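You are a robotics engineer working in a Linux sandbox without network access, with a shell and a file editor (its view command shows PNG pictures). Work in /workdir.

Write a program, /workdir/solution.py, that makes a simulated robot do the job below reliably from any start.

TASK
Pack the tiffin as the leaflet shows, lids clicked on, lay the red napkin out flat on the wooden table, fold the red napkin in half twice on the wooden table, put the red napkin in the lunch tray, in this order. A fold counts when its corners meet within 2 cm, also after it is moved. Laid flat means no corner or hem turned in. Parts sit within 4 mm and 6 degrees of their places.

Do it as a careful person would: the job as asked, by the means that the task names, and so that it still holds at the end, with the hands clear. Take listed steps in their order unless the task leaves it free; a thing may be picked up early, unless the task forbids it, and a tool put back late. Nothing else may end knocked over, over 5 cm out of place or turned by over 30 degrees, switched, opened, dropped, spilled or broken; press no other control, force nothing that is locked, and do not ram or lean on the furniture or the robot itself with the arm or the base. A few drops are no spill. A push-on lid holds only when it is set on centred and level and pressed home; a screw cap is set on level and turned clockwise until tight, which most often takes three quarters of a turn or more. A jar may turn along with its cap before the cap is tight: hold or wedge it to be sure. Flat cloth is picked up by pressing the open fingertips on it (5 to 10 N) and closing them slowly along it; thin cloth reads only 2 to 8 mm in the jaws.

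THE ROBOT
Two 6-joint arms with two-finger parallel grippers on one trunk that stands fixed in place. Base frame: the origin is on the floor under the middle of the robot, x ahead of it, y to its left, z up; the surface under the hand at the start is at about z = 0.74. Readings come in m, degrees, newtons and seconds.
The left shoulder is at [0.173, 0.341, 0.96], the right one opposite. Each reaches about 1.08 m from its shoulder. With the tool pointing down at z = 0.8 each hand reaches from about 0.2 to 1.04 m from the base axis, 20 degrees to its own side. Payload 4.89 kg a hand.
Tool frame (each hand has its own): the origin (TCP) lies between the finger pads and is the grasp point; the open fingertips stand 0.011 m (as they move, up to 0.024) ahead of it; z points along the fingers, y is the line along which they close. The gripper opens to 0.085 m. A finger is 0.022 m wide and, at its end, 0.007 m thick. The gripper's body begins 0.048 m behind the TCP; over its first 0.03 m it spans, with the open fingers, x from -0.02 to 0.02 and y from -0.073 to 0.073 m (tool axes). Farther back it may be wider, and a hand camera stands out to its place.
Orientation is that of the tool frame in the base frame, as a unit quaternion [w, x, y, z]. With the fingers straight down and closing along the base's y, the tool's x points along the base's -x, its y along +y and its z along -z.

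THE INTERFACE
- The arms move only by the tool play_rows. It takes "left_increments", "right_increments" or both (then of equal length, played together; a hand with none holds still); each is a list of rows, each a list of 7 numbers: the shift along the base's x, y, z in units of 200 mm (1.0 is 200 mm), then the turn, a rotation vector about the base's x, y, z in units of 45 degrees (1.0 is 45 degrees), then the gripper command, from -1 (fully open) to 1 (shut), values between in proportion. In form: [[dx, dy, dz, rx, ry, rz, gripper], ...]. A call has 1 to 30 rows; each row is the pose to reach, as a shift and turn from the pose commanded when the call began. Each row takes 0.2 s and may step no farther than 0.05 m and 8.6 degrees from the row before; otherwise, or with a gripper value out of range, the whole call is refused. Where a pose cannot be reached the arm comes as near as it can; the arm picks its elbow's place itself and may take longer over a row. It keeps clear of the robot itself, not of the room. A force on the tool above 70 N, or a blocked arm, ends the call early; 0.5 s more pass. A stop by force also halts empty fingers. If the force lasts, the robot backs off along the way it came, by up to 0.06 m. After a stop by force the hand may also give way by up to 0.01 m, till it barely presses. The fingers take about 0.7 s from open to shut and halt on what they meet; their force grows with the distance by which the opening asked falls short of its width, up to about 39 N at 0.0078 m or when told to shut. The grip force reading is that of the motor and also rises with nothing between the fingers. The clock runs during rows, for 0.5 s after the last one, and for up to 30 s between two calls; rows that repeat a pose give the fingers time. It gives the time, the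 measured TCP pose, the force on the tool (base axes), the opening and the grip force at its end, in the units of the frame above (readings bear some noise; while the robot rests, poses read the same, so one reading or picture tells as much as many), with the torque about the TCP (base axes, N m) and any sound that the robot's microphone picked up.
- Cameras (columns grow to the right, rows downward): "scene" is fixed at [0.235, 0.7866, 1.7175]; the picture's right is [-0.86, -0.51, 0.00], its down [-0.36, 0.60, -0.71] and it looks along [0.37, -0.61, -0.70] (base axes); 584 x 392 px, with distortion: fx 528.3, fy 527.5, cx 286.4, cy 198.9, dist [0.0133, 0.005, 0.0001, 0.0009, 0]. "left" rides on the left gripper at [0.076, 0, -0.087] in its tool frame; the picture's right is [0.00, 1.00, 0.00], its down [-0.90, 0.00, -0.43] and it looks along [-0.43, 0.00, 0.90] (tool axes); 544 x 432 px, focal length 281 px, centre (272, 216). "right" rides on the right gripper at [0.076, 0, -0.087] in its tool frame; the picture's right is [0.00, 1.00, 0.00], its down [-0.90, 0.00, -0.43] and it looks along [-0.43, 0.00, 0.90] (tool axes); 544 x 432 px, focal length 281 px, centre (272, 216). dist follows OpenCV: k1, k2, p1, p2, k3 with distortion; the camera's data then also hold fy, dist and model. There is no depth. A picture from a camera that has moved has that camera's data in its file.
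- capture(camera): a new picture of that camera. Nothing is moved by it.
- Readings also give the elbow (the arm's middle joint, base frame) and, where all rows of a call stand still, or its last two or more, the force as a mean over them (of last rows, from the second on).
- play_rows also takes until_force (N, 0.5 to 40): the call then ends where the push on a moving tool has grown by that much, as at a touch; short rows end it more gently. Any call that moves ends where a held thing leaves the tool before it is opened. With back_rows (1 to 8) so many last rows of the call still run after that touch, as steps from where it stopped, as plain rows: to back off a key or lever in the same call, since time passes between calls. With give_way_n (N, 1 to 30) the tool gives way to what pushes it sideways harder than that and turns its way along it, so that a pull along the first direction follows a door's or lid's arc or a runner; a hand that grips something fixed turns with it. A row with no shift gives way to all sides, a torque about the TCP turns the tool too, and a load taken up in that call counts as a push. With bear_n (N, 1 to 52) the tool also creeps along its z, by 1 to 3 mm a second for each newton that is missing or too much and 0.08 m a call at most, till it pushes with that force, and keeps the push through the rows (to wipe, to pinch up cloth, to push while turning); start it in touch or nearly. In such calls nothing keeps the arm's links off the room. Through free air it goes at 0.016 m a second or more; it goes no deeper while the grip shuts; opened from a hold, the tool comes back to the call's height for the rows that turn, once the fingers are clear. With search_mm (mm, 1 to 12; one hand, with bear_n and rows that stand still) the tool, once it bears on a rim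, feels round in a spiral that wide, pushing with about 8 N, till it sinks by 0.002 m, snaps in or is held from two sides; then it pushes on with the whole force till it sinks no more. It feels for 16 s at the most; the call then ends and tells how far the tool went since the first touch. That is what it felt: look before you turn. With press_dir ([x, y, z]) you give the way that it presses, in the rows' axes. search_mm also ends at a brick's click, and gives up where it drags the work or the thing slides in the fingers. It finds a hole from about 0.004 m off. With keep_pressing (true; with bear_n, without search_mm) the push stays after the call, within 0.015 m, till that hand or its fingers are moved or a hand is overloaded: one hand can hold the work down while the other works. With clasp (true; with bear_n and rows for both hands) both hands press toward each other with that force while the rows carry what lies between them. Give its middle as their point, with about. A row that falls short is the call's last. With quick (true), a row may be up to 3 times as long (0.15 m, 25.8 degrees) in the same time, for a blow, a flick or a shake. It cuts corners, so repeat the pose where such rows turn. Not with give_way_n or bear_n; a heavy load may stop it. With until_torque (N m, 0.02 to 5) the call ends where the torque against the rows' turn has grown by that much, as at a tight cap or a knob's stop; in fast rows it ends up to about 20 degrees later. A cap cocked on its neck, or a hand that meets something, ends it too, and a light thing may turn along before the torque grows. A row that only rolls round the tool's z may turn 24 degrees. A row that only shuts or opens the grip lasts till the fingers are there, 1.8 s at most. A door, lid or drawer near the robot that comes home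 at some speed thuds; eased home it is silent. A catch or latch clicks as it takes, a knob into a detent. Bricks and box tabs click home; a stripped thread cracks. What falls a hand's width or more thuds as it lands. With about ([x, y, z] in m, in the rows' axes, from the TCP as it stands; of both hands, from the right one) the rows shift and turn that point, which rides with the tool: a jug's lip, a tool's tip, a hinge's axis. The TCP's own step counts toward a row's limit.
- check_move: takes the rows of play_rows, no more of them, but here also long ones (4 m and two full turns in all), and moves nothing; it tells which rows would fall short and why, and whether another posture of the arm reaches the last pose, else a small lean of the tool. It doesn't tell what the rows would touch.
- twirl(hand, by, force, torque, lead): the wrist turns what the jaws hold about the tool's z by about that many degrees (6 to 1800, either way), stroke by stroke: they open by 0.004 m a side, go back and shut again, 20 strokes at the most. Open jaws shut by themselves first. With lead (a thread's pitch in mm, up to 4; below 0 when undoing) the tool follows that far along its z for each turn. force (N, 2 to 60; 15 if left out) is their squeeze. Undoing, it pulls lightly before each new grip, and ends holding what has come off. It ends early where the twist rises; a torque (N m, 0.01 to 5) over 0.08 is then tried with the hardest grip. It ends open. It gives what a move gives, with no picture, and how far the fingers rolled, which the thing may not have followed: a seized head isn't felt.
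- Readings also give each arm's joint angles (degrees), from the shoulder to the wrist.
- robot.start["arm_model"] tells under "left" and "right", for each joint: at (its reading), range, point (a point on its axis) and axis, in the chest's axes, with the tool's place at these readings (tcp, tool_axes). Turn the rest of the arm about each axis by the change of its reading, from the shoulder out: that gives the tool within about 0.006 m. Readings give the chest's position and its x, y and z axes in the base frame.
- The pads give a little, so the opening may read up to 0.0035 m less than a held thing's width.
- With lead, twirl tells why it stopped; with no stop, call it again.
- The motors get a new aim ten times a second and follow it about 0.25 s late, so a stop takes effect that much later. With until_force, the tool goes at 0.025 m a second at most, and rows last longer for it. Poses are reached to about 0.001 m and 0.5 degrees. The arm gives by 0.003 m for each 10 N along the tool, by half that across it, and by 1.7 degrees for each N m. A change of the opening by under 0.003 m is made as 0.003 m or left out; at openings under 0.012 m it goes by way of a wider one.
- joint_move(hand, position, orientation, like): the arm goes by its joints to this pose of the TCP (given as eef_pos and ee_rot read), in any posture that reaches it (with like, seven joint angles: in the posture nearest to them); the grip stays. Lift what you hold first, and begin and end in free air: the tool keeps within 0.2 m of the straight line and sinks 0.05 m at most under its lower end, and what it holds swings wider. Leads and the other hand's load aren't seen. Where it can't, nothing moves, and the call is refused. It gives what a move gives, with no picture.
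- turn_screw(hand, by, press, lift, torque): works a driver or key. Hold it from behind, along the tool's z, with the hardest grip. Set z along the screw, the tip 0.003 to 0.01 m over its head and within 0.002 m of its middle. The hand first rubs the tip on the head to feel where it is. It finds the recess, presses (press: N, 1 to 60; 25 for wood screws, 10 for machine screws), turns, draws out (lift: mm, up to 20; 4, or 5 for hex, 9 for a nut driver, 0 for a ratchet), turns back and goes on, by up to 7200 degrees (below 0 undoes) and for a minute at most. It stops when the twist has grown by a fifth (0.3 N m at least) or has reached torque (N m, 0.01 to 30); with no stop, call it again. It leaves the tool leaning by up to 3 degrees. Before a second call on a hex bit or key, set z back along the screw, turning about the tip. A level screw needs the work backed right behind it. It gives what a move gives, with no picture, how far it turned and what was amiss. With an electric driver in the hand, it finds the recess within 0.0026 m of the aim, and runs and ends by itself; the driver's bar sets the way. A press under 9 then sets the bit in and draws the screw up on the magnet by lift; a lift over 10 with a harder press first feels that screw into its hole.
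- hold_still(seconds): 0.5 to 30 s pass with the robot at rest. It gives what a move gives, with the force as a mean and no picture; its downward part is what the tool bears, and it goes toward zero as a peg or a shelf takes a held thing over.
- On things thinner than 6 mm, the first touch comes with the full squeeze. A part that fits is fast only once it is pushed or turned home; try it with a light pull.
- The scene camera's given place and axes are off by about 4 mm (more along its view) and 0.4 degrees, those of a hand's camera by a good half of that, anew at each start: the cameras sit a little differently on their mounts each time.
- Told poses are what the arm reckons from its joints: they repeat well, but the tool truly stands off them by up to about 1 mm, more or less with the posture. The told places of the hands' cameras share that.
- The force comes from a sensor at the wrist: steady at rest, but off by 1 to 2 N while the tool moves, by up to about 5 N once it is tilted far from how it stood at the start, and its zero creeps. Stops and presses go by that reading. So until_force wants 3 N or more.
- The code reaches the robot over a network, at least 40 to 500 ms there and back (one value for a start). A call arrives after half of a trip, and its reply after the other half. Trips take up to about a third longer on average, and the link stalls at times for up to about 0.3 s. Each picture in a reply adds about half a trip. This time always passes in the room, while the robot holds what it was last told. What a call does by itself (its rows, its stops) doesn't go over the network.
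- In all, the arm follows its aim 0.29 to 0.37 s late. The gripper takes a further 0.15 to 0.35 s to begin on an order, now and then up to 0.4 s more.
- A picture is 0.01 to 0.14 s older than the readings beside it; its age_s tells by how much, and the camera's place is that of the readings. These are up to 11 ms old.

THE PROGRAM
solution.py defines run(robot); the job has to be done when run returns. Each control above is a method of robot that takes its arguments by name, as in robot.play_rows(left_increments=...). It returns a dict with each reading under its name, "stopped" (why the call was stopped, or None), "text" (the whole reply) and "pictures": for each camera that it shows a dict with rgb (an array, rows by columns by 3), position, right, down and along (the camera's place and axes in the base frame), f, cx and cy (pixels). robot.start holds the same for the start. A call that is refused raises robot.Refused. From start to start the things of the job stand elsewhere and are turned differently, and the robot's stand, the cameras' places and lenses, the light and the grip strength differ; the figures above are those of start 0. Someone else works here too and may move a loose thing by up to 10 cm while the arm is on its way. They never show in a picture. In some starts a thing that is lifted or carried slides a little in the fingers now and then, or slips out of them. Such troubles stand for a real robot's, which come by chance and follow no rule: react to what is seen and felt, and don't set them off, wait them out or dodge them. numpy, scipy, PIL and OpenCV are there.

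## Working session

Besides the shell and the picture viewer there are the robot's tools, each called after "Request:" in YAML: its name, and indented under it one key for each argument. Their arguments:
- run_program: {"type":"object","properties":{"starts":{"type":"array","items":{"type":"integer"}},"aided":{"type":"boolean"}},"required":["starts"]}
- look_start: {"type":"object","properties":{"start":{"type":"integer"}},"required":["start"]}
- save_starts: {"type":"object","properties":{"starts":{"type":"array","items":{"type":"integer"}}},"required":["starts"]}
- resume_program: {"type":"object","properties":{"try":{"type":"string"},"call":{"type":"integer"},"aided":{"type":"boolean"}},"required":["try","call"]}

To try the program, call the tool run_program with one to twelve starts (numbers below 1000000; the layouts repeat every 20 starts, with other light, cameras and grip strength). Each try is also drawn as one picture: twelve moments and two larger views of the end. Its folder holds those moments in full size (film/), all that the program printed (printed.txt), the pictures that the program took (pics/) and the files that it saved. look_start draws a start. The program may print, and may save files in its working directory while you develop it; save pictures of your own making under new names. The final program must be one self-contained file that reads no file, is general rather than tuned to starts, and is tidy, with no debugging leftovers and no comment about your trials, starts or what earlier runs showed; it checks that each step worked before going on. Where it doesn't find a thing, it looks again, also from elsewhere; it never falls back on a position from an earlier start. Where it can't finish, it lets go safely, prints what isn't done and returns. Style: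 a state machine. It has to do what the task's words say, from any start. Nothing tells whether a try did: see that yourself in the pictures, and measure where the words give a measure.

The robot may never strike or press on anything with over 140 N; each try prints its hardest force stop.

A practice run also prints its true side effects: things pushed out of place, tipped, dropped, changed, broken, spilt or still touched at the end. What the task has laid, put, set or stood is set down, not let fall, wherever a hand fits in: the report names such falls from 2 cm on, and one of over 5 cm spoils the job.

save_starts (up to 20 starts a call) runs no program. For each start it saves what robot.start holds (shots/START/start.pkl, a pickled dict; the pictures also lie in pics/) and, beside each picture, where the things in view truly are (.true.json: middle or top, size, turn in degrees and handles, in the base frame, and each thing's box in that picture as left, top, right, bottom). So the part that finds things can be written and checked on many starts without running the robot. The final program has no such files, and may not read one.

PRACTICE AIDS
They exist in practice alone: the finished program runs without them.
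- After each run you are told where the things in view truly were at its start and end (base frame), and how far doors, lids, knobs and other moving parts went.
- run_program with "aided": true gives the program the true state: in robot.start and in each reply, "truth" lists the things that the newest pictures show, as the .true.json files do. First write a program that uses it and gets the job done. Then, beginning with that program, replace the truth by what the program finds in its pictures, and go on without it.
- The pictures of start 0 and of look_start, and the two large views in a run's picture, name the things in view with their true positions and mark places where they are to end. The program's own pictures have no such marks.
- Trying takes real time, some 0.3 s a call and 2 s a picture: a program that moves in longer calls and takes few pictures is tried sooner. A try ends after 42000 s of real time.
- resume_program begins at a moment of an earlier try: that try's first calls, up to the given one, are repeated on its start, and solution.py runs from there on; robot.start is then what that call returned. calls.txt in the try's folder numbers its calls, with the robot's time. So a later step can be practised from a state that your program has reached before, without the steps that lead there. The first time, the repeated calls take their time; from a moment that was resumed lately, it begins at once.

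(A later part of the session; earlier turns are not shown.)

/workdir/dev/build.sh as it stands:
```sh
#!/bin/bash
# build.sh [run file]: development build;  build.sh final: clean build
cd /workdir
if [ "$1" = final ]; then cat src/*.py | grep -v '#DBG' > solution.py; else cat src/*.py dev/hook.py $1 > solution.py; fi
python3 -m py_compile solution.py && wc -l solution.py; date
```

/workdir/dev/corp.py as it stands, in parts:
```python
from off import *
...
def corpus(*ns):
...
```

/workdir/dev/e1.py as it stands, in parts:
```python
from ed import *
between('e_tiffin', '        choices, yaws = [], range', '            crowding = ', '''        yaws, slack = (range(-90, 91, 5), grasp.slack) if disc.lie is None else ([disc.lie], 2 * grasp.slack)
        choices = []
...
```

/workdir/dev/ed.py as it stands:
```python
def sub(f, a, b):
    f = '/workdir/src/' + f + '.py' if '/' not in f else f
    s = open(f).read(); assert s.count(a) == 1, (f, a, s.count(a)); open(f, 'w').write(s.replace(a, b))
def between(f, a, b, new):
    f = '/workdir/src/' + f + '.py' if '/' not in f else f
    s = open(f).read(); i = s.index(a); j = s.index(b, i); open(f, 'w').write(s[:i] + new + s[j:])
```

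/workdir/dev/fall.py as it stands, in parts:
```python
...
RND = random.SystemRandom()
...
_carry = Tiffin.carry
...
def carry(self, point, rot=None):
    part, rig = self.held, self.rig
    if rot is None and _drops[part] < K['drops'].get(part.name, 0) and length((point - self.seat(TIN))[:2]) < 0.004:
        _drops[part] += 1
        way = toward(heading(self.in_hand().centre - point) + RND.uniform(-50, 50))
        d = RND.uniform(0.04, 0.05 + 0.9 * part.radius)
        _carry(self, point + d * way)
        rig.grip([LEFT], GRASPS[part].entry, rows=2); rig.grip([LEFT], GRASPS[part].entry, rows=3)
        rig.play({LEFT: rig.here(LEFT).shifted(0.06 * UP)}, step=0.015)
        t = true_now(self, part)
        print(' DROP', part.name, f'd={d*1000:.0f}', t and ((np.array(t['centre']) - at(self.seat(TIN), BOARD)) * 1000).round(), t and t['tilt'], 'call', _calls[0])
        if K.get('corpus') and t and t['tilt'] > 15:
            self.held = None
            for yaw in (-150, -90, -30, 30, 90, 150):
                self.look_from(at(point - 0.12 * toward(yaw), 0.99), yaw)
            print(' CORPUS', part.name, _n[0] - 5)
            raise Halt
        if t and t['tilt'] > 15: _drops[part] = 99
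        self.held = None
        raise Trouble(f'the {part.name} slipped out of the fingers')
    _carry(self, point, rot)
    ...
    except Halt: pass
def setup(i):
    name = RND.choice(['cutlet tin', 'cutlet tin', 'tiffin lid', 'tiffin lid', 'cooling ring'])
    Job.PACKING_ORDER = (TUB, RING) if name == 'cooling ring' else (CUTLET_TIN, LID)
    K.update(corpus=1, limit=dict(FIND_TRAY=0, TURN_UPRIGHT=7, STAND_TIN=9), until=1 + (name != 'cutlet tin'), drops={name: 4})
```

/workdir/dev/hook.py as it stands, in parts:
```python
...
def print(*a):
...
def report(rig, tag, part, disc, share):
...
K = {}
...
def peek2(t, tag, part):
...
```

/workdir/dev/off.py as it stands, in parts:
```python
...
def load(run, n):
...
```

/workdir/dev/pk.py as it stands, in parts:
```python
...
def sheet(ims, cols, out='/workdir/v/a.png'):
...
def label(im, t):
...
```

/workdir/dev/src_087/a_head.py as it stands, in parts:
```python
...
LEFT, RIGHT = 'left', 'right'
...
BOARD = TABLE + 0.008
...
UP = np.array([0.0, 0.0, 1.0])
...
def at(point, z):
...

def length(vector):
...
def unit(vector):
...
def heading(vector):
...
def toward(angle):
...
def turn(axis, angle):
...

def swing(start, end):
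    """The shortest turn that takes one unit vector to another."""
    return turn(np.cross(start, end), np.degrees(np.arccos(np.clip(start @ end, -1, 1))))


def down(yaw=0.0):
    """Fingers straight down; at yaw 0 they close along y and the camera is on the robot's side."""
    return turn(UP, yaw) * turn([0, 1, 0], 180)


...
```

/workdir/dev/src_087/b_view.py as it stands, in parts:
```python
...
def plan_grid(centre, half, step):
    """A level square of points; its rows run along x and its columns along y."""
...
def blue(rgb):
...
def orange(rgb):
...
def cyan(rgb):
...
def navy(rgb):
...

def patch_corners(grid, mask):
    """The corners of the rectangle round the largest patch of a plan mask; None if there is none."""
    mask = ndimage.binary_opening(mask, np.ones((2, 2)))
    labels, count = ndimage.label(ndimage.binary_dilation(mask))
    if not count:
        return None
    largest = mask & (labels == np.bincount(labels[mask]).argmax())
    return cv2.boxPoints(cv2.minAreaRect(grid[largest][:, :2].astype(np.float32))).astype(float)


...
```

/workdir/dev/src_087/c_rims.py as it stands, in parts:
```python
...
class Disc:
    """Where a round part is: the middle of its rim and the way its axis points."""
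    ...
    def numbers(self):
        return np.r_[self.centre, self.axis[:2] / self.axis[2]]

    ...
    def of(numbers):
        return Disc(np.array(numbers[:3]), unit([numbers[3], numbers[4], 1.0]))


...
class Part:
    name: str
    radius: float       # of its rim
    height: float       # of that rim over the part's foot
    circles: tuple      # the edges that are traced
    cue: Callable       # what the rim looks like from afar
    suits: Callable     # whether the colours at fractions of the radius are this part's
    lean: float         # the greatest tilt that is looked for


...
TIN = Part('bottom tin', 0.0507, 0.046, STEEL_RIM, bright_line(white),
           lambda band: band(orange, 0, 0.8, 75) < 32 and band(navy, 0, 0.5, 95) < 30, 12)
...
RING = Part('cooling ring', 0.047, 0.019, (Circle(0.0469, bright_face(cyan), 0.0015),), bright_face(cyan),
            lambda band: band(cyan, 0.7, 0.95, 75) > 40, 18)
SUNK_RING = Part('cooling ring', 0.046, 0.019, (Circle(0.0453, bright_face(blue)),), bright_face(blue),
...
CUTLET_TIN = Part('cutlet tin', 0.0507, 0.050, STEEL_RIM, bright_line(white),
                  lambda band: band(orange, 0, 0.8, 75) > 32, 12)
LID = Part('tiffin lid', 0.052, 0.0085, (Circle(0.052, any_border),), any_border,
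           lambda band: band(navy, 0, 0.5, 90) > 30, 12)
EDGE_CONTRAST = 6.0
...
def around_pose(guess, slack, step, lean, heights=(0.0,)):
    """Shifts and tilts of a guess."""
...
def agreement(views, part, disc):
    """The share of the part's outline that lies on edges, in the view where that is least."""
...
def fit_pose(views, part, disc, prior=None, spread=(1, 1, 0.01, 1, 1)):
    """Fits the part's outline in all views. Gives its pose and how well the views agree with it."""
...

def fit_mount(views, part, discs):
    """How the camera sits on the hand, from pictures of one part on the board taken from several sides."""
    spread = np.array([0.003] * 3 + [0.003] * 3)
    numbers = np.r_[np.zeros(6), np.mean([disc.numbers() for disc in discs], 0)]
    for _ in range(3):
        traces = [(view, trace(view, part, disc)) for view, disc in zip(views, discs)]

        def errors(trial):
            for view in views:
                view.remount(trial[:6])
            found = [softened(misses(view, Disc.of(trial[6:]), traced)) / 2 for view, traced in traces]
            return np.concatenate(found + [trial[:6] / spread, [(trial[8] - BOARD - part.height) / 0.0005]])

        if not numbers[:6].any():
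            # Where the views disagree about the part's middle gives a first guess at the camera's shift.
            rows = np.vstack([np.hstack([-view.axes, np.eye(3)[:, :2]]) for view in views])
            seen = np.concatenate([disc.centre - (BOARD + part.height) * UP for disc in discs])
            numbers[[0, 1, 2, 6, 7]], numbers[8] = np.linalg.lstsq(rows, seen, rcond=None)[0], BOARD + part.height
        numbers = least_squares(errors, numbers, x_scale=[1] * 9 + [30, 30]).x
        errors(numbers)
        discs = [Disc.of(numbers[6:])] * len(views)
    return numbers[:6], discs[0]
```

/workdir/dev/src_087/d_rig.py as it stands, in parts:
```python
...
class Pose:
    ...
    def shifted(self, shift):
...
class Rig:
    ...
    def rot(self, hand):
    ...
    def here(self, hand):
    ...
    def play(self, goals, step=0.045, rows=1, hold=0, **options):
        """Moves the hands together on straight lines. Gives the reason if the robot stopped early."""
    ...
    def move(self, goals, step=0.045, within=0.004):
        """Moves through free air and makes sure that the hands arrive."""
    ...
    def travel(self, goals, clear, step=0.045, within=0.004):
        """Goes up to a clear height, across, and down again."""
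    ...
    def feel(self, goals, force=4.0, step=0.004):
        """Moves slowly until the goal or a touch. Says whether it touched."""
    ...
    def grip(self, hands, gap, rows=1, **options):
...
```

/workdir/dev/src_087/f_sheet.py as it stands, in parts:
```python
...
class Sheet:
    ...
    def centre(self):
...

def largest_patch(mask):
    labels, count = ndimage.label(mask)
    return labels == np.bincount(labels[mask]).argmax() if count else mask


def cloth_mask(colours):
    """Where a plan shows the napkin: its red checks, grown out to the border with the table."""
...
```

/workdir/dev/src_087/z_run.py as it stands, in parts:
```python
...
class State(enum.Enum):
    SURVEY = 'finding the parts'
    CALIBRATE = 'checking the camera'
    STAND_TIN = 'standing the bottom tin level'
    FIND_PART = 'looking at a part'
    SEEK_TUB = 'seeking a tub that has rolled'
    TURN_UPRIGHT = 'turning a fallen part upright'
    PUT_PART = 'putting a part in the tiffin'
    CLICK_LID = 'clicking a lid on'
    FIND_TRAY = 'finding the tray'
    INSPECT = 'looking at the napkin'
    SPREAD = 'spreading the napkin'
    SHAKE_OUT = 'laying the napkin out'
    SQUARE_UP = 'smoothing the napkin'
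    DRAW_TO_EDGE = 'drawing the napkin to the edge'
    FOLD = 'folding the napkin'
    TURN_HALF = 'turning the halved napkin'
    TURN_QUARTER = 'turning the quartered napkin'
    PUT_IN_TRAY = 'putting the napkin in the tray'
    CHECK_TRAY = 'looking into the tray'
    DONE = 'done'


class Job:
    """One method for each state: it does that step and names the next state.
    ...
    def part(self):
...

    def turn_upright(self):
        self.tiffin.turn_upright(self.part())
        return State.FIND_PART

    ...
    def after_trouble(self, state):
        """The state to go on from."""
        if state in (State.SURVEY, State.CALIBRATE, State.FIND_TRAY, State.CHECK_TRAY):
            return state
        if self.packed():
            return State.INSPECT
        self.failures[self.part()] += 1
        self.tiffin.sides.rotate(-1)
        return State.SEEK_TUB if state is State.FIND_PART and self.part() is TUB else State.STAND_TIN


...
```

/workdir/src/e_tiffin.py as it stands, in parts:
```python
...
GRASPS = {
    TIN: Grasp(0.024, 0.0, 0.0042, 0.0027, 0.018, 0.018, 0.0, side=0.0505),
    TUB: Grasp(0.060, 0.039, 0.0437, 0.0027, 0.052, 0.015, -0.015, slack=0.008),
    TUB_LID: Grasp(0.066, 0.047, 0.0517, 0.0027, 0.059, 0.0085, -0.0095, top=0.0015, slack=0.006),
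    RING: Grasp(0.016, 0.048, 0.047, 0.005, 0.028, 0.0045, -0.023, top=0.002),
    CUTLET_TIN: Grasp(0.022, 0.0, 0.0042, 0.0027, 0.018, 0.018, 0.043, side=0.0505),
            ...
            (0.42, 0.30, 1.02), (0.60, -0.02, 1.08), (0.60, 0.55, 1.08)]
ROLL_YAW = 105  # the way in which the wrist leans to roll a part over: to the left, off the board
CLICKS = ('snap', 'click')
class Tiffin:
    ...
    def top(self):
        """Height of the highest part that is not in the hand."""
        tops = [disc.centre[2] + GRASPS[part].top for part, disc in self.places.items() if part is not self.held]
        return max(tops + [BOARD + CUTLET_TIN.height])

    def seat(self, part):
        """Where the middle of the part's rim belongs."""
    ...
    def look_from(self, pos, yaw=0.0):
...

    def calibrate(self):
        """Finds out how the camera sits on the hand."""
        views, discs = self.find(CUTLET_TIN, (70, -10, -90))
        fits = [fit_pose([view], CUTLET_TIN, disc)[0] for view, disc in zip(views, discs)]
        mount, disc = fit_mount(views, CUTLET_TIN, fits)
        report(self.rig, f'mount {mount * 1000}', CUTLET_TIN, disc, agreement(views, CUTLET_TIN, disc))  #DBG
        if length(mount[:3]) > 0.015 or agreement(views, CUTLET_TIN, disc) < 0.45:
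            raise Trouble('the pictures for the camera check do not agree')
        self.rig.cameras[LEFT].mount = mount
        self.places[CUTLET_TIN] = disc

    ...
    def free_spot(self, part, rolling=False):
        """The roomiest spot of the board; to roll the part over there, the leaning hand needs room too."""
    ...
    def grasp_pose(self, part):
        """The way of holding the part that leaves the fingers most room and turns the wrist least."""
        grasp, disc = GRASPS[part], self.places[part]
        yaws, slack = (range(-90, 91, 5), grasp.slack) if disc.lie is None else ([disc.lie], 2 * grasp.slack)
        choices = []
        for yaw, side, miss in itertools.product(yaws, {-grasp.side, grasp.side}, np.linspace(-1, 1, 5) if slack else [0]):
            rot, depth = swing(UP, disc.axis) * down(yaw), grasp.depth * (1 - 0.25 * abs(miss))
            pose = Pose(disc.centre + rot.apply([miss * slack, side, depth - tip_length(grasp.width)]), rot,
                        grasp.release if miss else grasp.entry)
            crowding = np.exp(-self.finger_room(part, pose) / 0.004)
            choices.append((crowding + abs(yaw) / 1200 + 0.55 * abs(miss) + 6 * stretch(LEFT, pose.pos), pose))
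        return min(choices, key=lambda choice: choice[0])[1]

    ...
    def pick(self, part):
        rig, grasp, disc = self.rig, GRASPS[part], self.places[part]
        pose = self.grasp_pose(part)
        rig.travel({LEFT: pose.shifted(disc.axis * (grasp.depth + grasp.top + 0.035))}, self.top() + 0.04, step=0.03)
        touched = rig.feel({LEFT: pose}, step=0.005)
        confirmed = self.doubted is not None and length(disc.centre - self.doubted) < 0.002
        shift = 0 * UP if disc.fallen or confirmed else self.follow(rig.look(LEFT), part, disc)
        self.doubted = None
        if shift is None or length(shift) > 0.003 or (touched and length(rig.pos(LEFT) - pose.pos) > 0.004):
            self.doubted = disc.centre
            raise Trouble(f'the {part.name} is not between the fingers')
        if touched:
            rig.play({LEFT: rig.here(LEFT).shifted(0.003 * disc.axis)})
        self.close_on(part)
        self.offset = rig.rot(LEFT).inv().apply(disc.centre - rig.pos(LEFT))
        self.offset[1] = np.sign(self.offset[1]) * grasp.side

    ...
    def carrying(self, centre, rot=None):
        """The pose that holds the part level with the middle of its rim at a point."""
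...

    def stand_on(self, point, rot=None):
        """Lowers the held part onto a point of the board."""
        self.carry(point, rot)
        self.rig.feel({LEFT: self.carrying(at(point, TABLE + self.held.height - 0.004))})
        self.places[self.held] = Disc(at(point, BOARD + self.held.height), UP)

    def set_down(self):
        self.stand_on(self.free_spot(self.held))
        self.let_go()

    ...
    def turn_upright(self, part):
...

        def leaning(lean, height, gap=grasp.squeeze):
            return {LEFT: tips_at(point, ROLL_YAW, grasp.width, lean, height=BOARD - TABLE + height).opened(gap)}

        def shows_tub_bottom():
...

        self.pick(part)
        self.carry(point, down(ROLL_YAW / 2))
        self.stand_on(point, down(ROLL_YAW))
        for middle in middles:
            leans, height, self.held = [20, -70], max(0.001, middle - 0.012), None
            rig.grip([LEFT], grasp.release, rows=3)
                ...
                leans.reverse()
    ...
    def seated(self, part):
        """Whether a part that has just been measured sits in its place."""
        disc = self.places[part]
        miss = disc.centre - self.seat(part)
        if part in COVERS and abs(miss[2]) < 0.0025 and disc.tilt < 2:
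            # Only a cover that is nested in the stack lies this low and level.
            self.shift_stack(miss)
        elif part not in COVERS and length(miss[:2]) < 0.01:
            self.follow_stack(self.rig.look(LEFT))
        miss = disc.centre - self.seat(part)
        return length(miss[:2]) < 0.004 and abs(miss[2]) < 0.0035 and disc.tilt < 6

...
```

View /workdir/v/a.png

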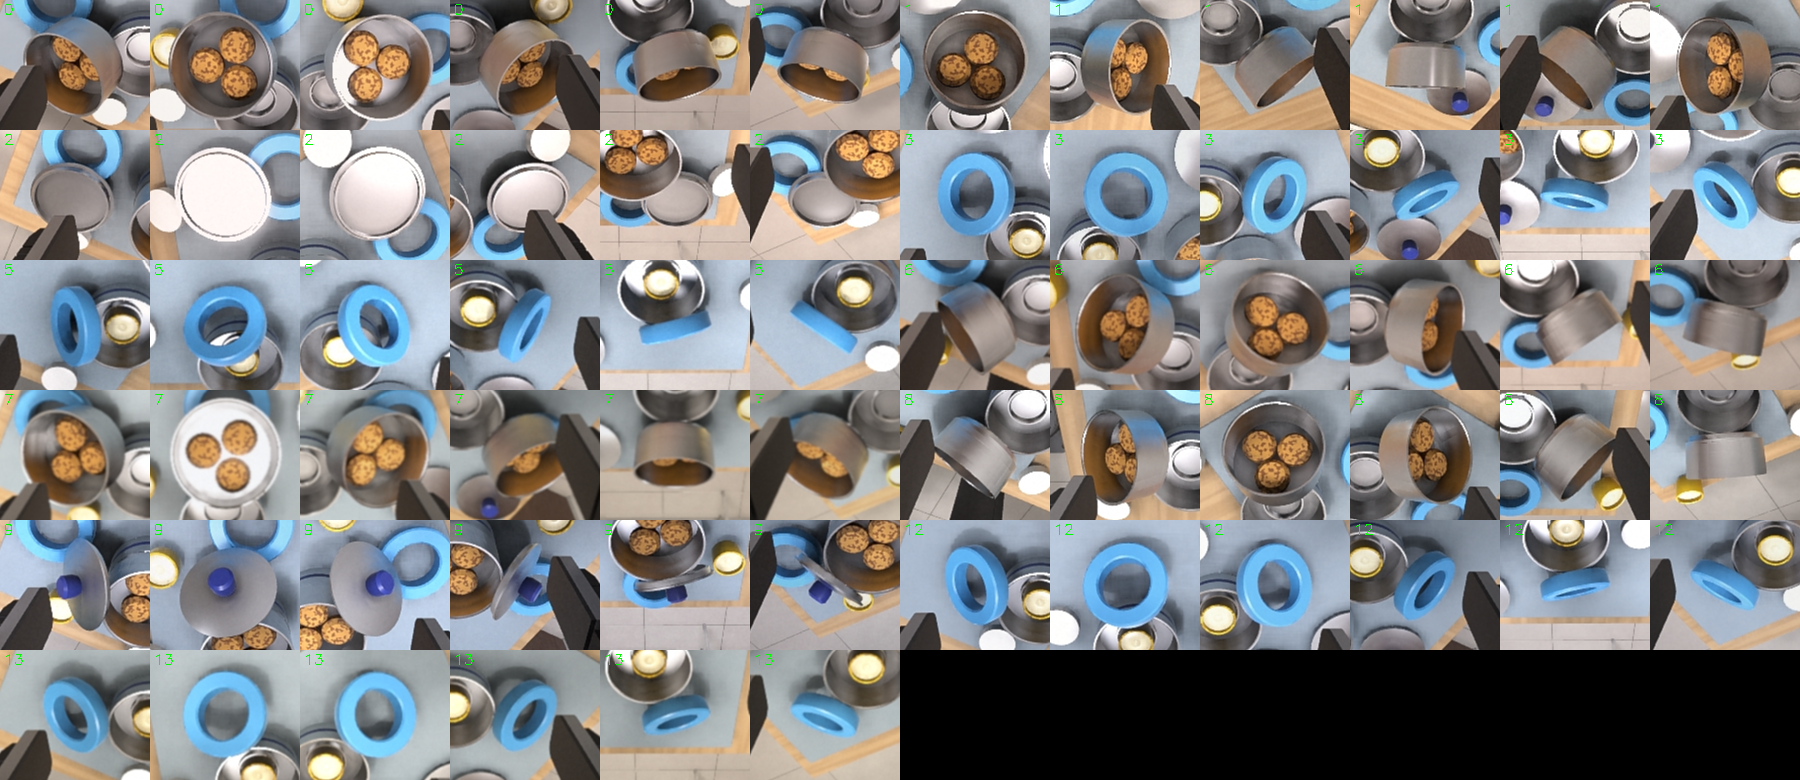

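```bash
cd /workdir/dev && python3 - <<'E'
from ed import *
sub('b_view', '''def patch_corners(grid, mask):''', '''def fried(rgb):
    """Above zero for the cutlets' brown, below for wood and for reds."""
    return np.minimum(orange(rgb) - 0.22 * rgb[..., 0], 0.68 * rgb[..., 1] - rgb[..., 2])


def patch_corners(grid, mask):''')
sub('c_rims', '''def fit_mount(views''', '''def edge_field(view):
    """For each pixel, the way in which an edge runs there as a complex number of twice its angle."""
    slope_down, slope_right = np.nan_to_num(np.gradient(view.balanced, axis=(0, 1)))
    squares = ((slope_down - 1j * slope_right) ** 2).sum(-1)
    return squares / (np.abs(squares) + EDGE_CONTRAST ** 2)


def any_pose(views, part, around):
    """The pose of a part with a colour of its own, however it is tilted, from pictures taken all round it."""
    def read(image, pixels):
        columns, rows = np.moveaxis(np.clip(pixels + 0.5, 0, np.subtract(image.shape[::-1], 1)).astype(int), -1, 0)
        return image[rows, columns]

    def scores(fields, centres, axis):
        spokes, total = Disc(around, axis).spokes(24), 0
        for view, field, tint in zip(views, fields, tints):
            to_camera = unit(view.origin - centres.mean(0))
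            pixels = view.pixels(centres[:, None] + part.radius * spokes)
            runs = (np.roll(pixels, 1, 1) - np.roll(pixels, -1, 1)) @ [1, 1j]
            in_sight = np.maximum(spokes @ to_camera, axis @ to_camera) > 0
            total += (in_sight * read(field, pixels) * runs.conj() / runs).real.mean(-1)
        return total / len(views)

    tints = [ndimage.gaussian_filter(np.float32(part.tint(view.balanced)), 8) for view in views]
    points = around_pose(Disc(at(around, BOARD), UP), 0.25, 0.008, 0, np.arange(0.02, 0.12, 0.008))[0]
    votes = sum(read(tint, view.pixels(points)) for view, tint in zip(views, tints))
    middle = points[votes > 0.7 * votes.max()].mean(0)
    return middle, tints, scores


def fit_mount(views''')
sub('c_rims', '''    lean: float         # the greatest tilt that is looked for
''', '''    lean: float         # the greatest tilt that is looked for at first
    tint: Callable = None   # whether a colour is one that only this part has
''')
sub('c_rims', "> 40, 18)", "> 40, 18, lambda rgb: cyan(rgb) > 0.25 * blue(rgb))")
sub('c_rims', "75) > 32, 12)", "75) > 32, 12, lambda rgb: fried(rgb) > 2)")
sub('c_rims', "90) > 30, 12)", "90) > 30, 12, lambda rgb: navy(rgb) > 25)")
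E
cat > t1.py <<'E'
from corp import *
ims=[]
P={p.name:p for p in (RING,CUTLET_TIN,LID)}
for d,name,views in corpus('089'):
    t=next(v.truth[name] for v in views if name in v.truth); c=np.array(t['centre']); tin=np.array(next(v.truth['bottom tiffin tin']['centre'] for v in views if 'bottom tiffin tin' in v.truth))
    m,tints,_=any_pose(views,P[name],tin)
    print(d[-8:],name,t['tilt'],(m-c)*1000)
    if d[-1] in '1689':
      for v in views[::2]:
        im=np.uint8(v.picture['rgb'])[...,::-1].copy(); im[P[name].tint(v.balanced)]=(0,255,0); ims.append(cv2.resize(im,None,fx=.6,fy=.6,interpolation=cv2.INTER_AREA))
sheet(ims,6)
E
python3 t1.py; python3 -c "
import pickle; s=pickle.load(open('/workdir/shots/0/start.pkl','rb')); m=s['arm_model']['left']; print([j['range'] for j in (m['joints'] if isinstance(m,dict) else m)])"
```

```text
9_start0 cutlet tin 23 [ 0.1  5.1 18.4]
9_start1 cutlet tin 40 [1.4 2.5 2.1]
9_start2 tiffin lid 180 [ 280.8 -242.5   80.9]
9_start3 cooling ring 34 [-1.6 -6.   8.3]
9_start5 cooling ring 55 [ 0.9 -0.4  5.4]
9_start6 cutlet tin 48 [-3.2  5.2 14.8]
9_start7 cutlet tin 20 [-0.4  6.4 14.9]
9_start8 cutlet tin 44 [-6.3  2.9 13.8]
9_start9 tiffin lid 53 [-1.3  5.8  5.5]
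_start12 cooling ring 39 [ 2.1 -5.3  7. ]
_start13 cooling ring 32 [ 3.7 -6.4  8.2]Traceback (most recent call last):
  File "<string>", line 2, in <module>
    import pickle; s=pickle.load(open('/workdir/shots/0/start.pkl','rb')); m=s['arm_model']['left']; print([j['range'] for j in (m['joints'] if isinstance(m,dict) else m)])
                                                                                                                                 ~^^^^^^^^^^
KeyError: 'joints'
```

View /workdir/v/a.png

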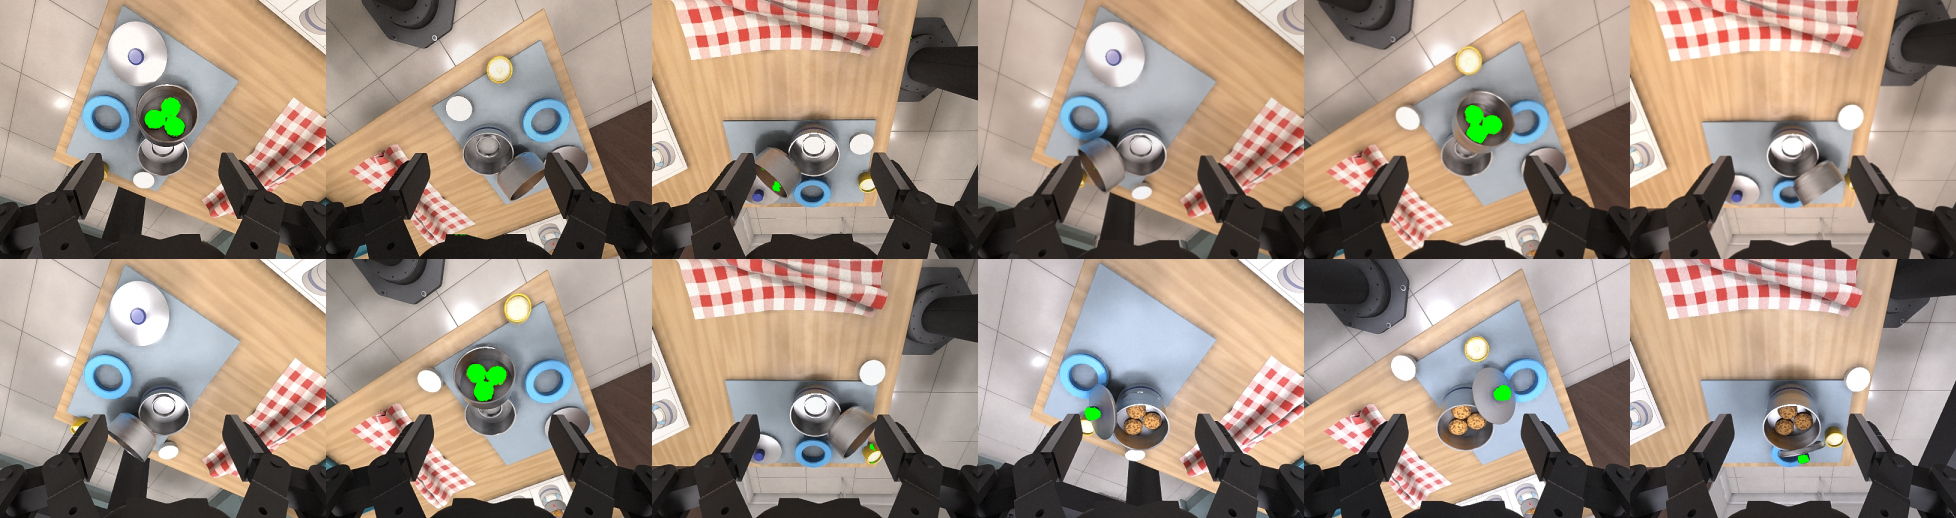

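```bash
cd /workdir/dev && python3 - <<'E'
from ed import *
between('c_rims', 'def edge_field(view)', 'def fit_mount(views', '''def read(image, pixels):
    return ndimage.map_coordinates(image, np.moveaxis(pixels, -1, 0)[::-1], order=1)


def edge_field(view):
    """For each pixel, the way in which an edge runs there, as a complex number of twice its angle."""
    slope_down, slope_right = np.nan_to_num(np.gradient(view.balanced, axis=(0, 1)))
    squares = ((slope_down - 1j * slope_right) ** 2).sum(-1)
    return squares / (np.abs(squares) + EDGE_CONTRAST ** 2)


def edge_support(view, field, part, middles, axes):
    """For each of many poses, how well the edges run along what can be seen of the part's rim and foot."""
    level, angles = np.cross(axes, UP), np.linspace(0, 2 * np.pi, 20, endpoint=False)[:, None, None]
    spokes = (np.cos(angles) * level + np.sin(angles) * np.cross(axes, level)) / np.linalg.norm(level, axis=-1)[:, None]
    to_camera, support = view.origin - middles.mean(0), 0
    for face in (axes, -axes):
        pixels = view.pixels(middles + part.height / 2 * face + part.radius * spokes)
        runs = (np.roll(pixels, 1, 0) - np.roll(pixels, -1, 0)) @ [1, 1j]
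        in_sight = np.maximum(spokes @ to_camera, face @ to_camera) > 0
        support += (in_sight * read(field, pixels) * np.exp(-2j * np.angle(runs))).real.mean(0)
    return support


def any_pose(views, part, around):
    """The pose of a part at any tilt and how well it fits, from pictures taken all round; or None and zero."""
    tints = [ndimage.gaussian_filter(np.float32(part.tint(view.balanced)), 8) for view in views]
    points = np.array([plan_grid(at(around, BOARD + z), 0.25, 0.008) for z in np.arange(0.01, 0.12, 0.008)])
    votes = np.array([read(tint, view.pixels(points)) for view, tint in zip(views, tints)])
    tinted = largest_patch(votes.sum(0) > max(0.5, 0.7 * votes.sum(0).max()))
    if not tinted.any():
        return None, 0.0
    random = np.random.default_rng(0)
    middles, axes = random.normal(points[tinted].mean(0), 0.015, (20000, 3)), random.normal(size=(20000, 3))
    for blur, kept in ((6, 500), (4, 200), (3, 100), (2, 50), (1.5, 20), (1, 1)):
        axes /= np.linalg.norm(axes, axis=-1, keepdims=True)
        support = sum(edge_support(view, ndimage.gaussian_filter(edge_field(view), blur), part, middles, axes) for view in views)
        best = np.argsort(-support)[:kept].repeat(4000 // kept)
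        middle, axis = middles[best[0]], axes[best[0]]
        middles, axes = random.normal(middles[best], 0.0007 * blur), random.normal(axes[best], 0.02 * blur)
    axis *= np.sign(axis @ (votes[:, tinted].mean(1) @ [unit(view.origin - middle) for view in views]))
    facing = sorted(views, key=lambda view: -axis @ unit(view.origin - middle))
    return fit_pose(facing[:2], part, Disc(middle + part.height / 2 * axis, axis), spread=(0.002, 0.002, 0.002, 0.03, 0.03))


''')
sub('c_rims', "np.r_[self.centre, self.axis[:2] / self.axis[2]]", "np.r_[self.centre, 2 * self.axis[:2] / (1 + self.axis[2])]")
sub('c_rims', "unit([numbers[3], numbers[4], 1.0])", "unit([numbers[3], numbers[4], 1 - length(numbers[3:]) ** 2 / 4])")
sub('f_sheet', '''def largest_patch(mask):
    labels, count = ndimage.label(mask)
    return labels == np.bincount(labels[mask]).argmax() if count else mask


''', '')
sub('b_view', '''def patch_corners(grid, mask):''', '''def largest_patch(mask):
    labels, count = ndimage.label(mask)
    return labels == np.bincount(labels[mask]).argmax() if count else mask


def patch_corners(grid, mask):''')
between('b_view', "    labels, count = ndimage.label(ndimage.binary_dilation(mask))", "    return cv2.boxPoints", '''    if not mask.any():
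        return None
    largest = mask & largest_patch(ndimage.binary_dilation(mask))
''')
E
cat > t1.py <<'E'
from corp import *
import time
ims=[]
P={p.name:p for p in (RING,CUTLET_TIN,LID)}; H={RING:.0085,CUTLET_TIN:.025,LID:-.009}
for d,name,views in corpus(*sys.argv[1:]):
    t=next(v.truth[name] for v in views if name in v.truth); c=np.array(t['centre']); tin=np.array(next(v.truth['bottom tiffin tin']['centre'] for v in views if 'bottom tiffin tin' in v.truth))
    t0=time.time(); p=P[name]; disc,share=any_pose(views,p,tin)
    if not disc: print(d[-8:],name,t['tilt'],'none'); continue
    print(d[-8:],name,t['tilt'],round(disc.tilt,1),'share',round(share,2),'err',(disc.centre-H[p]*disc.axis-c)*1000,round(time.time()-t0,1), np.array([agreement([v],p,disc) for v in views])*100)
    for v in views:
        im=np.uint8(v.picture['rgb'])[...,::-1].copy()
        for q in v.pixels(disc.centre+p.radius*disc.spokes(20)): cv2.circle(im,tuple(np.round(q).astype(int).tolist()),1,(0,0,255),-1)
        q=v.pixels(c); ims.append(cv2.getRectSubPix(im,(150,130),(float(round(q[0])),float(round(q[1])))))
sheet(ims,12)
E
python3 t1.py 089; python3 -c "
import pickle; s=pickle.load(open('/workdir/shots/0/start.pkl','rb')); m=s['arm_model']['left']; print(m)" | cut -c1-900
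```

```text
9_start0 cutlet tin 23 25.3 share 0.65 err [ 1.1 -0.8 -0.4] 2.2 [52.9 75.  65.  64.9 52.5 51.7]
9_start1 cutlet tin 40 40.9 share 0.56 err [1.3 1.8 1.6] 2.0 [67.5 44.1 33.8 15.8 10.5 56.3]
9_start2 tiffin lid 180 none
9_start3 cooling ring 34 31.8 share 0.83 err [-0.3 -0.2 -0.9] 2.0 [83.3 95.  67.9 41.7 16.7 43.5]
9_start5 cooling ring 55 52.6 share 0.72 err [-0.7 -0.6 -0.2] 2.0 [25.  71.7 80.  21.7 10.  11.7]
9_start6 cutlet tin 48 48.1 share 0.46 err [-0.5  0.3 -0. ] 2.1 [23.9 47.5 45.8 53.4 24.  18.3]
9_start7 cutlet tin 20 23.8 share 0.5 err [ 0.5  0.5 -2.3] 2.2 [53.  50.  35.4 47.4 30.8 35.5]
9_start8 cutlet tin 44 43.9 share 0.57 err [-0.6 -1.4 -0.6] 2.2 [33.7 43.8 64.2 57.  40.8 24.2]
9_start9 tiffin lid 53 53.1 share 0.93 err [-1.   0.7  0.8] 2.2 [55.  93.3 93.3 46.7 38.3 28.3]
_start12 cooling ring 39 37.5 share 0.78 err [ 0.3 -0.7 -0.7] 2.1 [70.  88.3 78.3 50.  21.7 25. ]
_start13 cooling ring 32 30.0 share 0.93 err [ 0.1 -0.4 -1.1] 2.1 [70.4 96.7 93.3 46.9 23.3 23.3]
{'at': [-54.86, -17.31, 0.0, 120.09, 102.79, 90.03, -54.85], 'range': [[-170.0, 170.0], [-95.0, 112.0], [0.0, 0.0], [2.0, 164.0], [-66.0, 273.0], [-170.0, 170.0], [-175.0, 175.0]], 'point': [[0.06, 0.42, 0.0], [0.1729, 0.3406, 0.0], [0.1729, 0.3406, 0.0], [-0.007, 0.3126, 0.4058], [0.213, 0.6252, 0.319], [0.3168, 0.5521, 0.319], [0.3744, 0.6339, 0.219]], 'axis': [[0.0, 0.0, -1.0], [-0.8178, 0.5756, 0.0], [0.0, 0.0, 0.0], [-0.8178, 0.5756, 0.0], [0.8178, -0.5756, 0.0], [0.5756, 0.8178, 0.0001], [0.0004, -0.0003, 1.0]], 'slides': [False, False, False, False, False, False, False], 'tcp': [0.3743, 0.634, 0.077], 'tool_axes': [[-1.0, -0.0002, 0.0004], [-0.0002, 1.0, 0.0003], [-0.0004, 0.0003, -1.0]]}
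```

View /workdir/v/a.png

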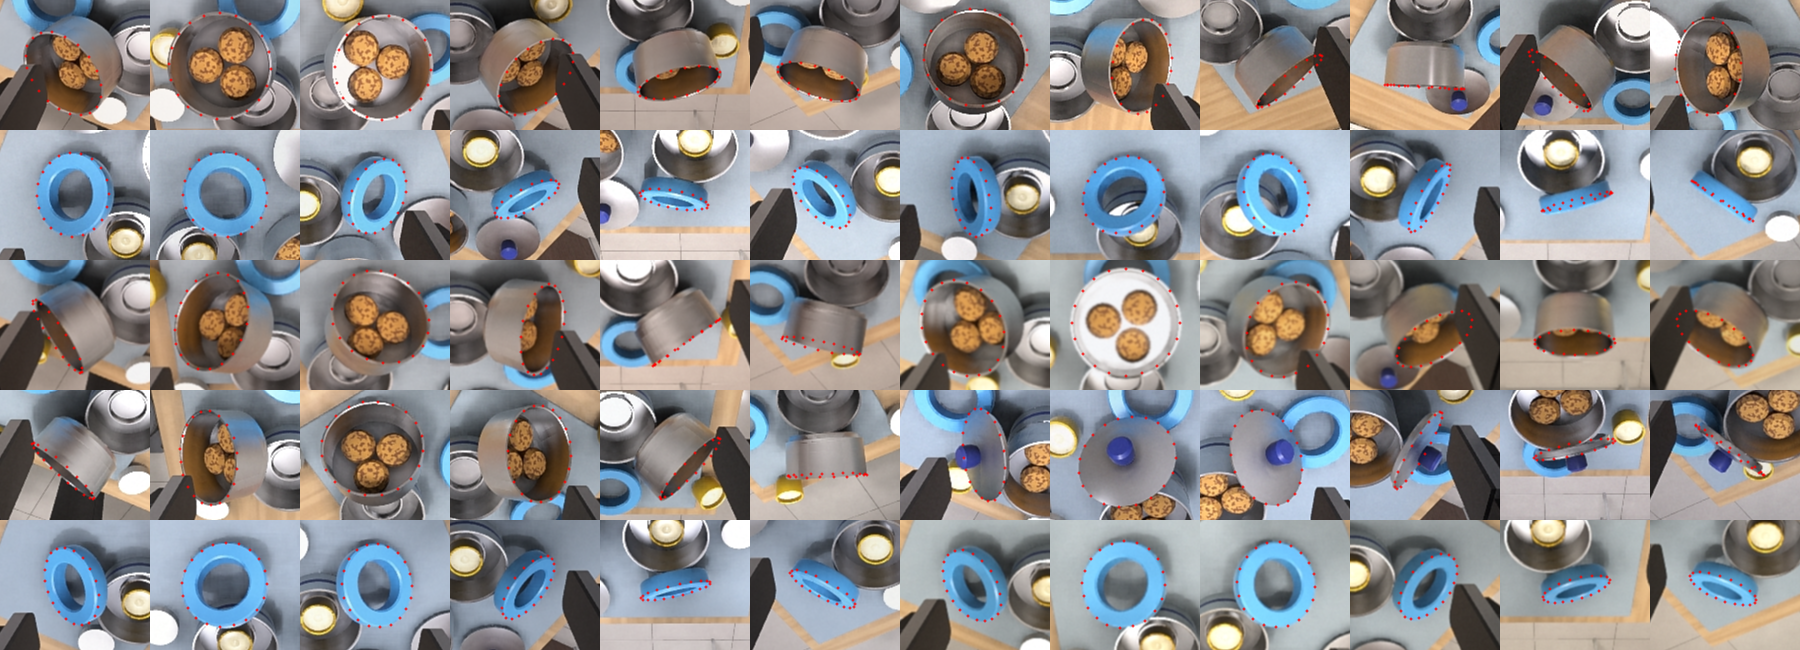

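```bash
cd /workdir/dev && python3 - <<'E'
from ed import *
sub('c_rims', '''    facing = sorted(views, key=lambda view: -axis @ unit(view.origin - middle))
    return fit_pose(facing[:2], part, Disc(middle + part.height / 2 * axis, axis), spread=(0.002, 0.002, 0.002, 0.03, 0.03))
''', '''    return Disc(middle + part.height / 2 * axis, axis), support.max() / len(views)
''')
sub('c_rims', "np.r_[self.centre, 2 * self.axis[:2] / (1 + self.axis[2])]", "np.r_[self.centre, self.axis[:2] / self.axis[2]]")
sub('c_rims', "unit([numbers[3], numbers[4], 1 - length(numbers[3:]) ** 2 / 4])", "unit([numbers[3], numbers[4], 1.0])")
E
cat > t2.py <<'E'
from corp import *
H={RING:.0085,CUTLET_TIN:.025,LID:-.009}
for d,_,views in corpus(*sys.argv[1:]):
  for p in H:
    name=p.name
    t=next(v.truth[name] for v in views if name in v.truth); c=np.array(t['centre']); tin=np.array(next(v.truth['bottom tiffin tin']['centre'] for v in views if 'bottom tiffin tin' in v.truth))
    disc,share=any_pose(views,p,tin)
    if not disc: print(name,d[-8:],t['tilt'],'none'); continue
    print(name,d[-8:],t['tilt'],round(disc.tilt,1),'share',round(share,2),'err',(disc.centre-H[p]*disc.axis-c)*1000)
E
python3 t2.py 089 | sort
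```

```text
cooling ring 9_start0 0 6.6 share 0.61 err [ 0.3  0.1 -0.2]
cooling ring 9_start1 0 3.2 share 0.98 err [-0.1  0.9  2.1]
cooling ring 9_start2 0 1.9 share 0.65 err [ 0.1  0.9 -0.2]
cooling ring 9_start3 34 33.7 share 1.04 err [0.5 1.3 0.3]
cooling ring 9_start5 55 55.2 share 0.98 err [-1.3  2.2  0.2]
cooling ring 9_start6 0 2.0 share 0.79 err [ 0.7 -0.6  0.6]
cooling ring 9_start7 0 30.8 share 0.52 err [ -8.1 -17.8  17. ]
cooling ring 9_start8 0 2.7 share 1.02 err [0.2 0.2 0.7]
cooling ring 9_start9 0 1.7 share 0.68 err [-1.2  0.1  2.1]
cooling ring _start12 39 38.7 share 1.09 err [ 0.   0.8 -0.1]
cooling ring _start13 32 31.7 share 1.1 err [-0.1  0.9  0.8]
cutlet tin 9_start0 23 23.8 share 0.86 err [-0.4  0.1 -0.5]
cutlet tin 9_start1 40 40.4 share 0.76 err [ 1.2  2.1 -0.8]
cutlet tin 9_start2 0 1.1 share 1.05 err [ 0.  -0.7 -1.9]
cutlet tin 9_start3 0 0.6 share 0.99 err [ 0.1 -0.  -1.6]
cutlet tin 9_start5 0 1.1 share 1.02 err [-1.4  0.  -1.5]
cutlet tin 9_start6 48 47.8 share 0.73 err [-1.7 -0.4 -1.5]
cutlet tin 9_start7 20 22.1 share 0.87 err [-0.1  1.5 -1.8]
cutlet tin 9_start8 44 45.1 share 0.67 err [-0.3 -1.3 -0.6]
cutlet tin 9_start9 0 0.4 share 0.91 err [ 0.5  0.6 -0.9]
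cutlet tin _start12 0 1.0 share 0.98 err [-0.5  0.4 -2.4]
cutlet tin _start13 0 2.1 share 1.0 err [-0.7  1.1 -3.9]
tiffin lid 9_start0 0 2.2 share 0.91 err [-0.1 -0.3  0.2]
tiffin lid 9_start1 0 0.4 share 0.72 err [-0.3  1.2  1.9]
tiffin lid 9_start2 180 none
tiffin lid 9_start3 0 0.3 share 0.86 err [-0.1 -0.2  0.7]
tiffin lid 9_start5 0 1.5 share 0.9 err [-1.2 -0.7  1. ]
tiffin lid 9_start6 0 1.6 share 0.91 err [-0.5 -0.7 -0.1]
tiffin lid 9_start7 0 0.1 share 0.83 err [ 0.   0.1 -0.1]
tiffin lid 9_start8 0 1.3 share 0.91 err [-0.7 -0.1  0.5]
tiffin lid 9_start9 53 52.9 share 0.61 err [-0.8  1.4  0.4]
tiffin lid _start12 0 1.5 share 0.9 err [-0.5  0.1 -0.1]
tiffin lid _start13 0 1.0 share 0.96 err [-1.5  1.  -0.4]
```

```bash
cd /workdir/dev && python3 - <<'E'
from ed import *
between('a_head', 'def swing(start', 'def down(', '''def swing(start, end, most=180.0):
    """The shortest turn that takes one unit vector to another, or so many degrees of it."""
    return turn(np.cross(start, end), min(most, np.degrees(np.arccos(np.clip(start @ end, -1, 1)))))


''')
sub('e_tiffin', "ROLL_YAW = 105", "MOST_LEAN = 35  # of a hand that picks or places, so that its camera stays above the parts\nROLL_YAW = 105")
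sub('e_tiffin', '''        tops = [disc.centre[2] + GRASPS[part].top for part, disc in self.places.items() if part is not self.held]
''', '''        tops = [disc.centre[2] + GRASPS[part].top + part.radius * length(disc.axis[:2])
                for part, disc in self.places.items() if part is not self.held]
''')
sub('e_tiffin', '''    def calibrate(self):''', '''    def leans_steeply(self, part):
        """Whether pictures from all round show the part leaning steeply or lying on its side."""
        views = [self.look_from(at(self.seat(TIN) - 0.15 * toward(yaw), 0.99), yaw) for yaw in (-80, -140, -25, 80, 140, 25)]
        disc, support = any_pose(views, part, self.seat(TIN))
        if disc: report(self.rig, 'any', part, disc, support)  #DBG
        if support < 0.45 or disc.tilt < 15:
            return False
        self.places[part] = replace(disc, fallen=1, lie=(heading(disc.axis) + 90) % 180 - 90)
        return True

    def calibrate(self):''')
sub('e_tiffin', "rot, depth = swing(UP, disc.axis) * down(yaw)", "rot, depth = swing(UP, disc.axis, MOST_LEAN) * down(yaw)")
sub('e_tiffin', '''        rig.travel({LEFT: pose.shifted(disc.axis * (grasp.depth''', '''        back = pose.rot.apply(-UP)
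        rig.travel({LEFT: pose.shifted(back * (grasp.depth''')
sub('e_tiffin', "shifted(0.003 * disc.axis)", "shifted(0.003 * back)")
sub('e_tiffin', '''    def set_down(self):
        self.stand_on(self.free_spot(self.held))''', '''    def set_down(self, rot=None):
        self.stand_on(self.free_spot(self.held), rot)''')
sub('e_tiffin', "def stand_on(self, point, rot=None)", "def stand_on(self, point, rot)")
sub('e_tiffin', '''        self.pick(part)
        self.rig.sounds = ''
        if self.places[part].tilt > 2:
            self.set_down()
''', '''        disc = self.places[part]
        self.pick(part)
        self.rig.sounds = ''
        if disc.tilt > 2:
            levelled = swing(disc.axis, UP, 2 * MOST_LEAN) * self.rig.aims[LEFT].rot
            self.carry(disc.centre, levelled)
            self.set_down(levelled)
            peek2(self, 'left', part)  #DBG
''')
sub('z_run', "    TURN_UPRIGHT = ", "    SEEK_LEANING = 'seeing whether a part has tipped'\n    TURN_UPRIGHT = ")
sub('z_run', "    def turn_upright(self):", '''    def seek_leaning(self):
        return State.PUT_PART if self.tiffin.leans_steeply(self.part()) else State.STAND_TIN

    def turn_upright(self):''')
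sub('z_run', '''        return State.SEEK_TUB if state is''', '''        if self.part().tint and state is not State.SEEK_LEANING:
            return State.SEEK_LEANING
        return State.SEEK_TUB if state is''')
sub('/workdir/dev/fall.py', "        _carry(self, point + d * way)\n", '''        if K.get('lie'):
            # stand it on its side at a free spot, facing any way
            yaw = RND.uniform(-150, 150); spot_ = self.free_spot(part); _carry(self, spot_)
            rig.move({LEFT: rig.aims[LEFT].shifted(0.05 * UP)})
            r = turn(toward(yaw - 90), -72) * down(yaw)
            rig.move({LEFT: self.carrying(at(spot_, 0.9), down(yaw))}); rig.move({LEFT: self.carrying(at(spot_, 0.9), r)}, within=0.05)
            rig.feel({LEFT: self.carrying(at(spot_, 0.79), r)}); rig.grip([LEFT], 0.03, rows=3)
            rig.play({LEFT: rig.here(LEFT).shifted(r.apply([0, 0, -0.06]))}, step=0.01)
        else: _carry(self, point + d * way)
''')
between('/workdir/dev/fall.py', "def setup(i):", "    Job.PACK", '''def setup(i):
    name = ['cutlet tin', 'cutlet tin', 'tiffin lid', 'cooling ring'][i % 4]
    K.update(lie=i % 4 == 1, peek2=1)
''')
sub('/workdir/dev/fall.py', "corpus=1, limit=dict(FIND_TRAY=0, TURN_UPRIGHT=7, STAND_TIN=9)", "limit=dict(FIND_TRAY=0, TURN_UPRIGHT=7, SEEK_LEANING=3)")
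E
cd .. && dev/build.sh dev/fall.py
```

```text
2021 solution.py
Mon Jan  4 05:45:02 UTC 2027
```

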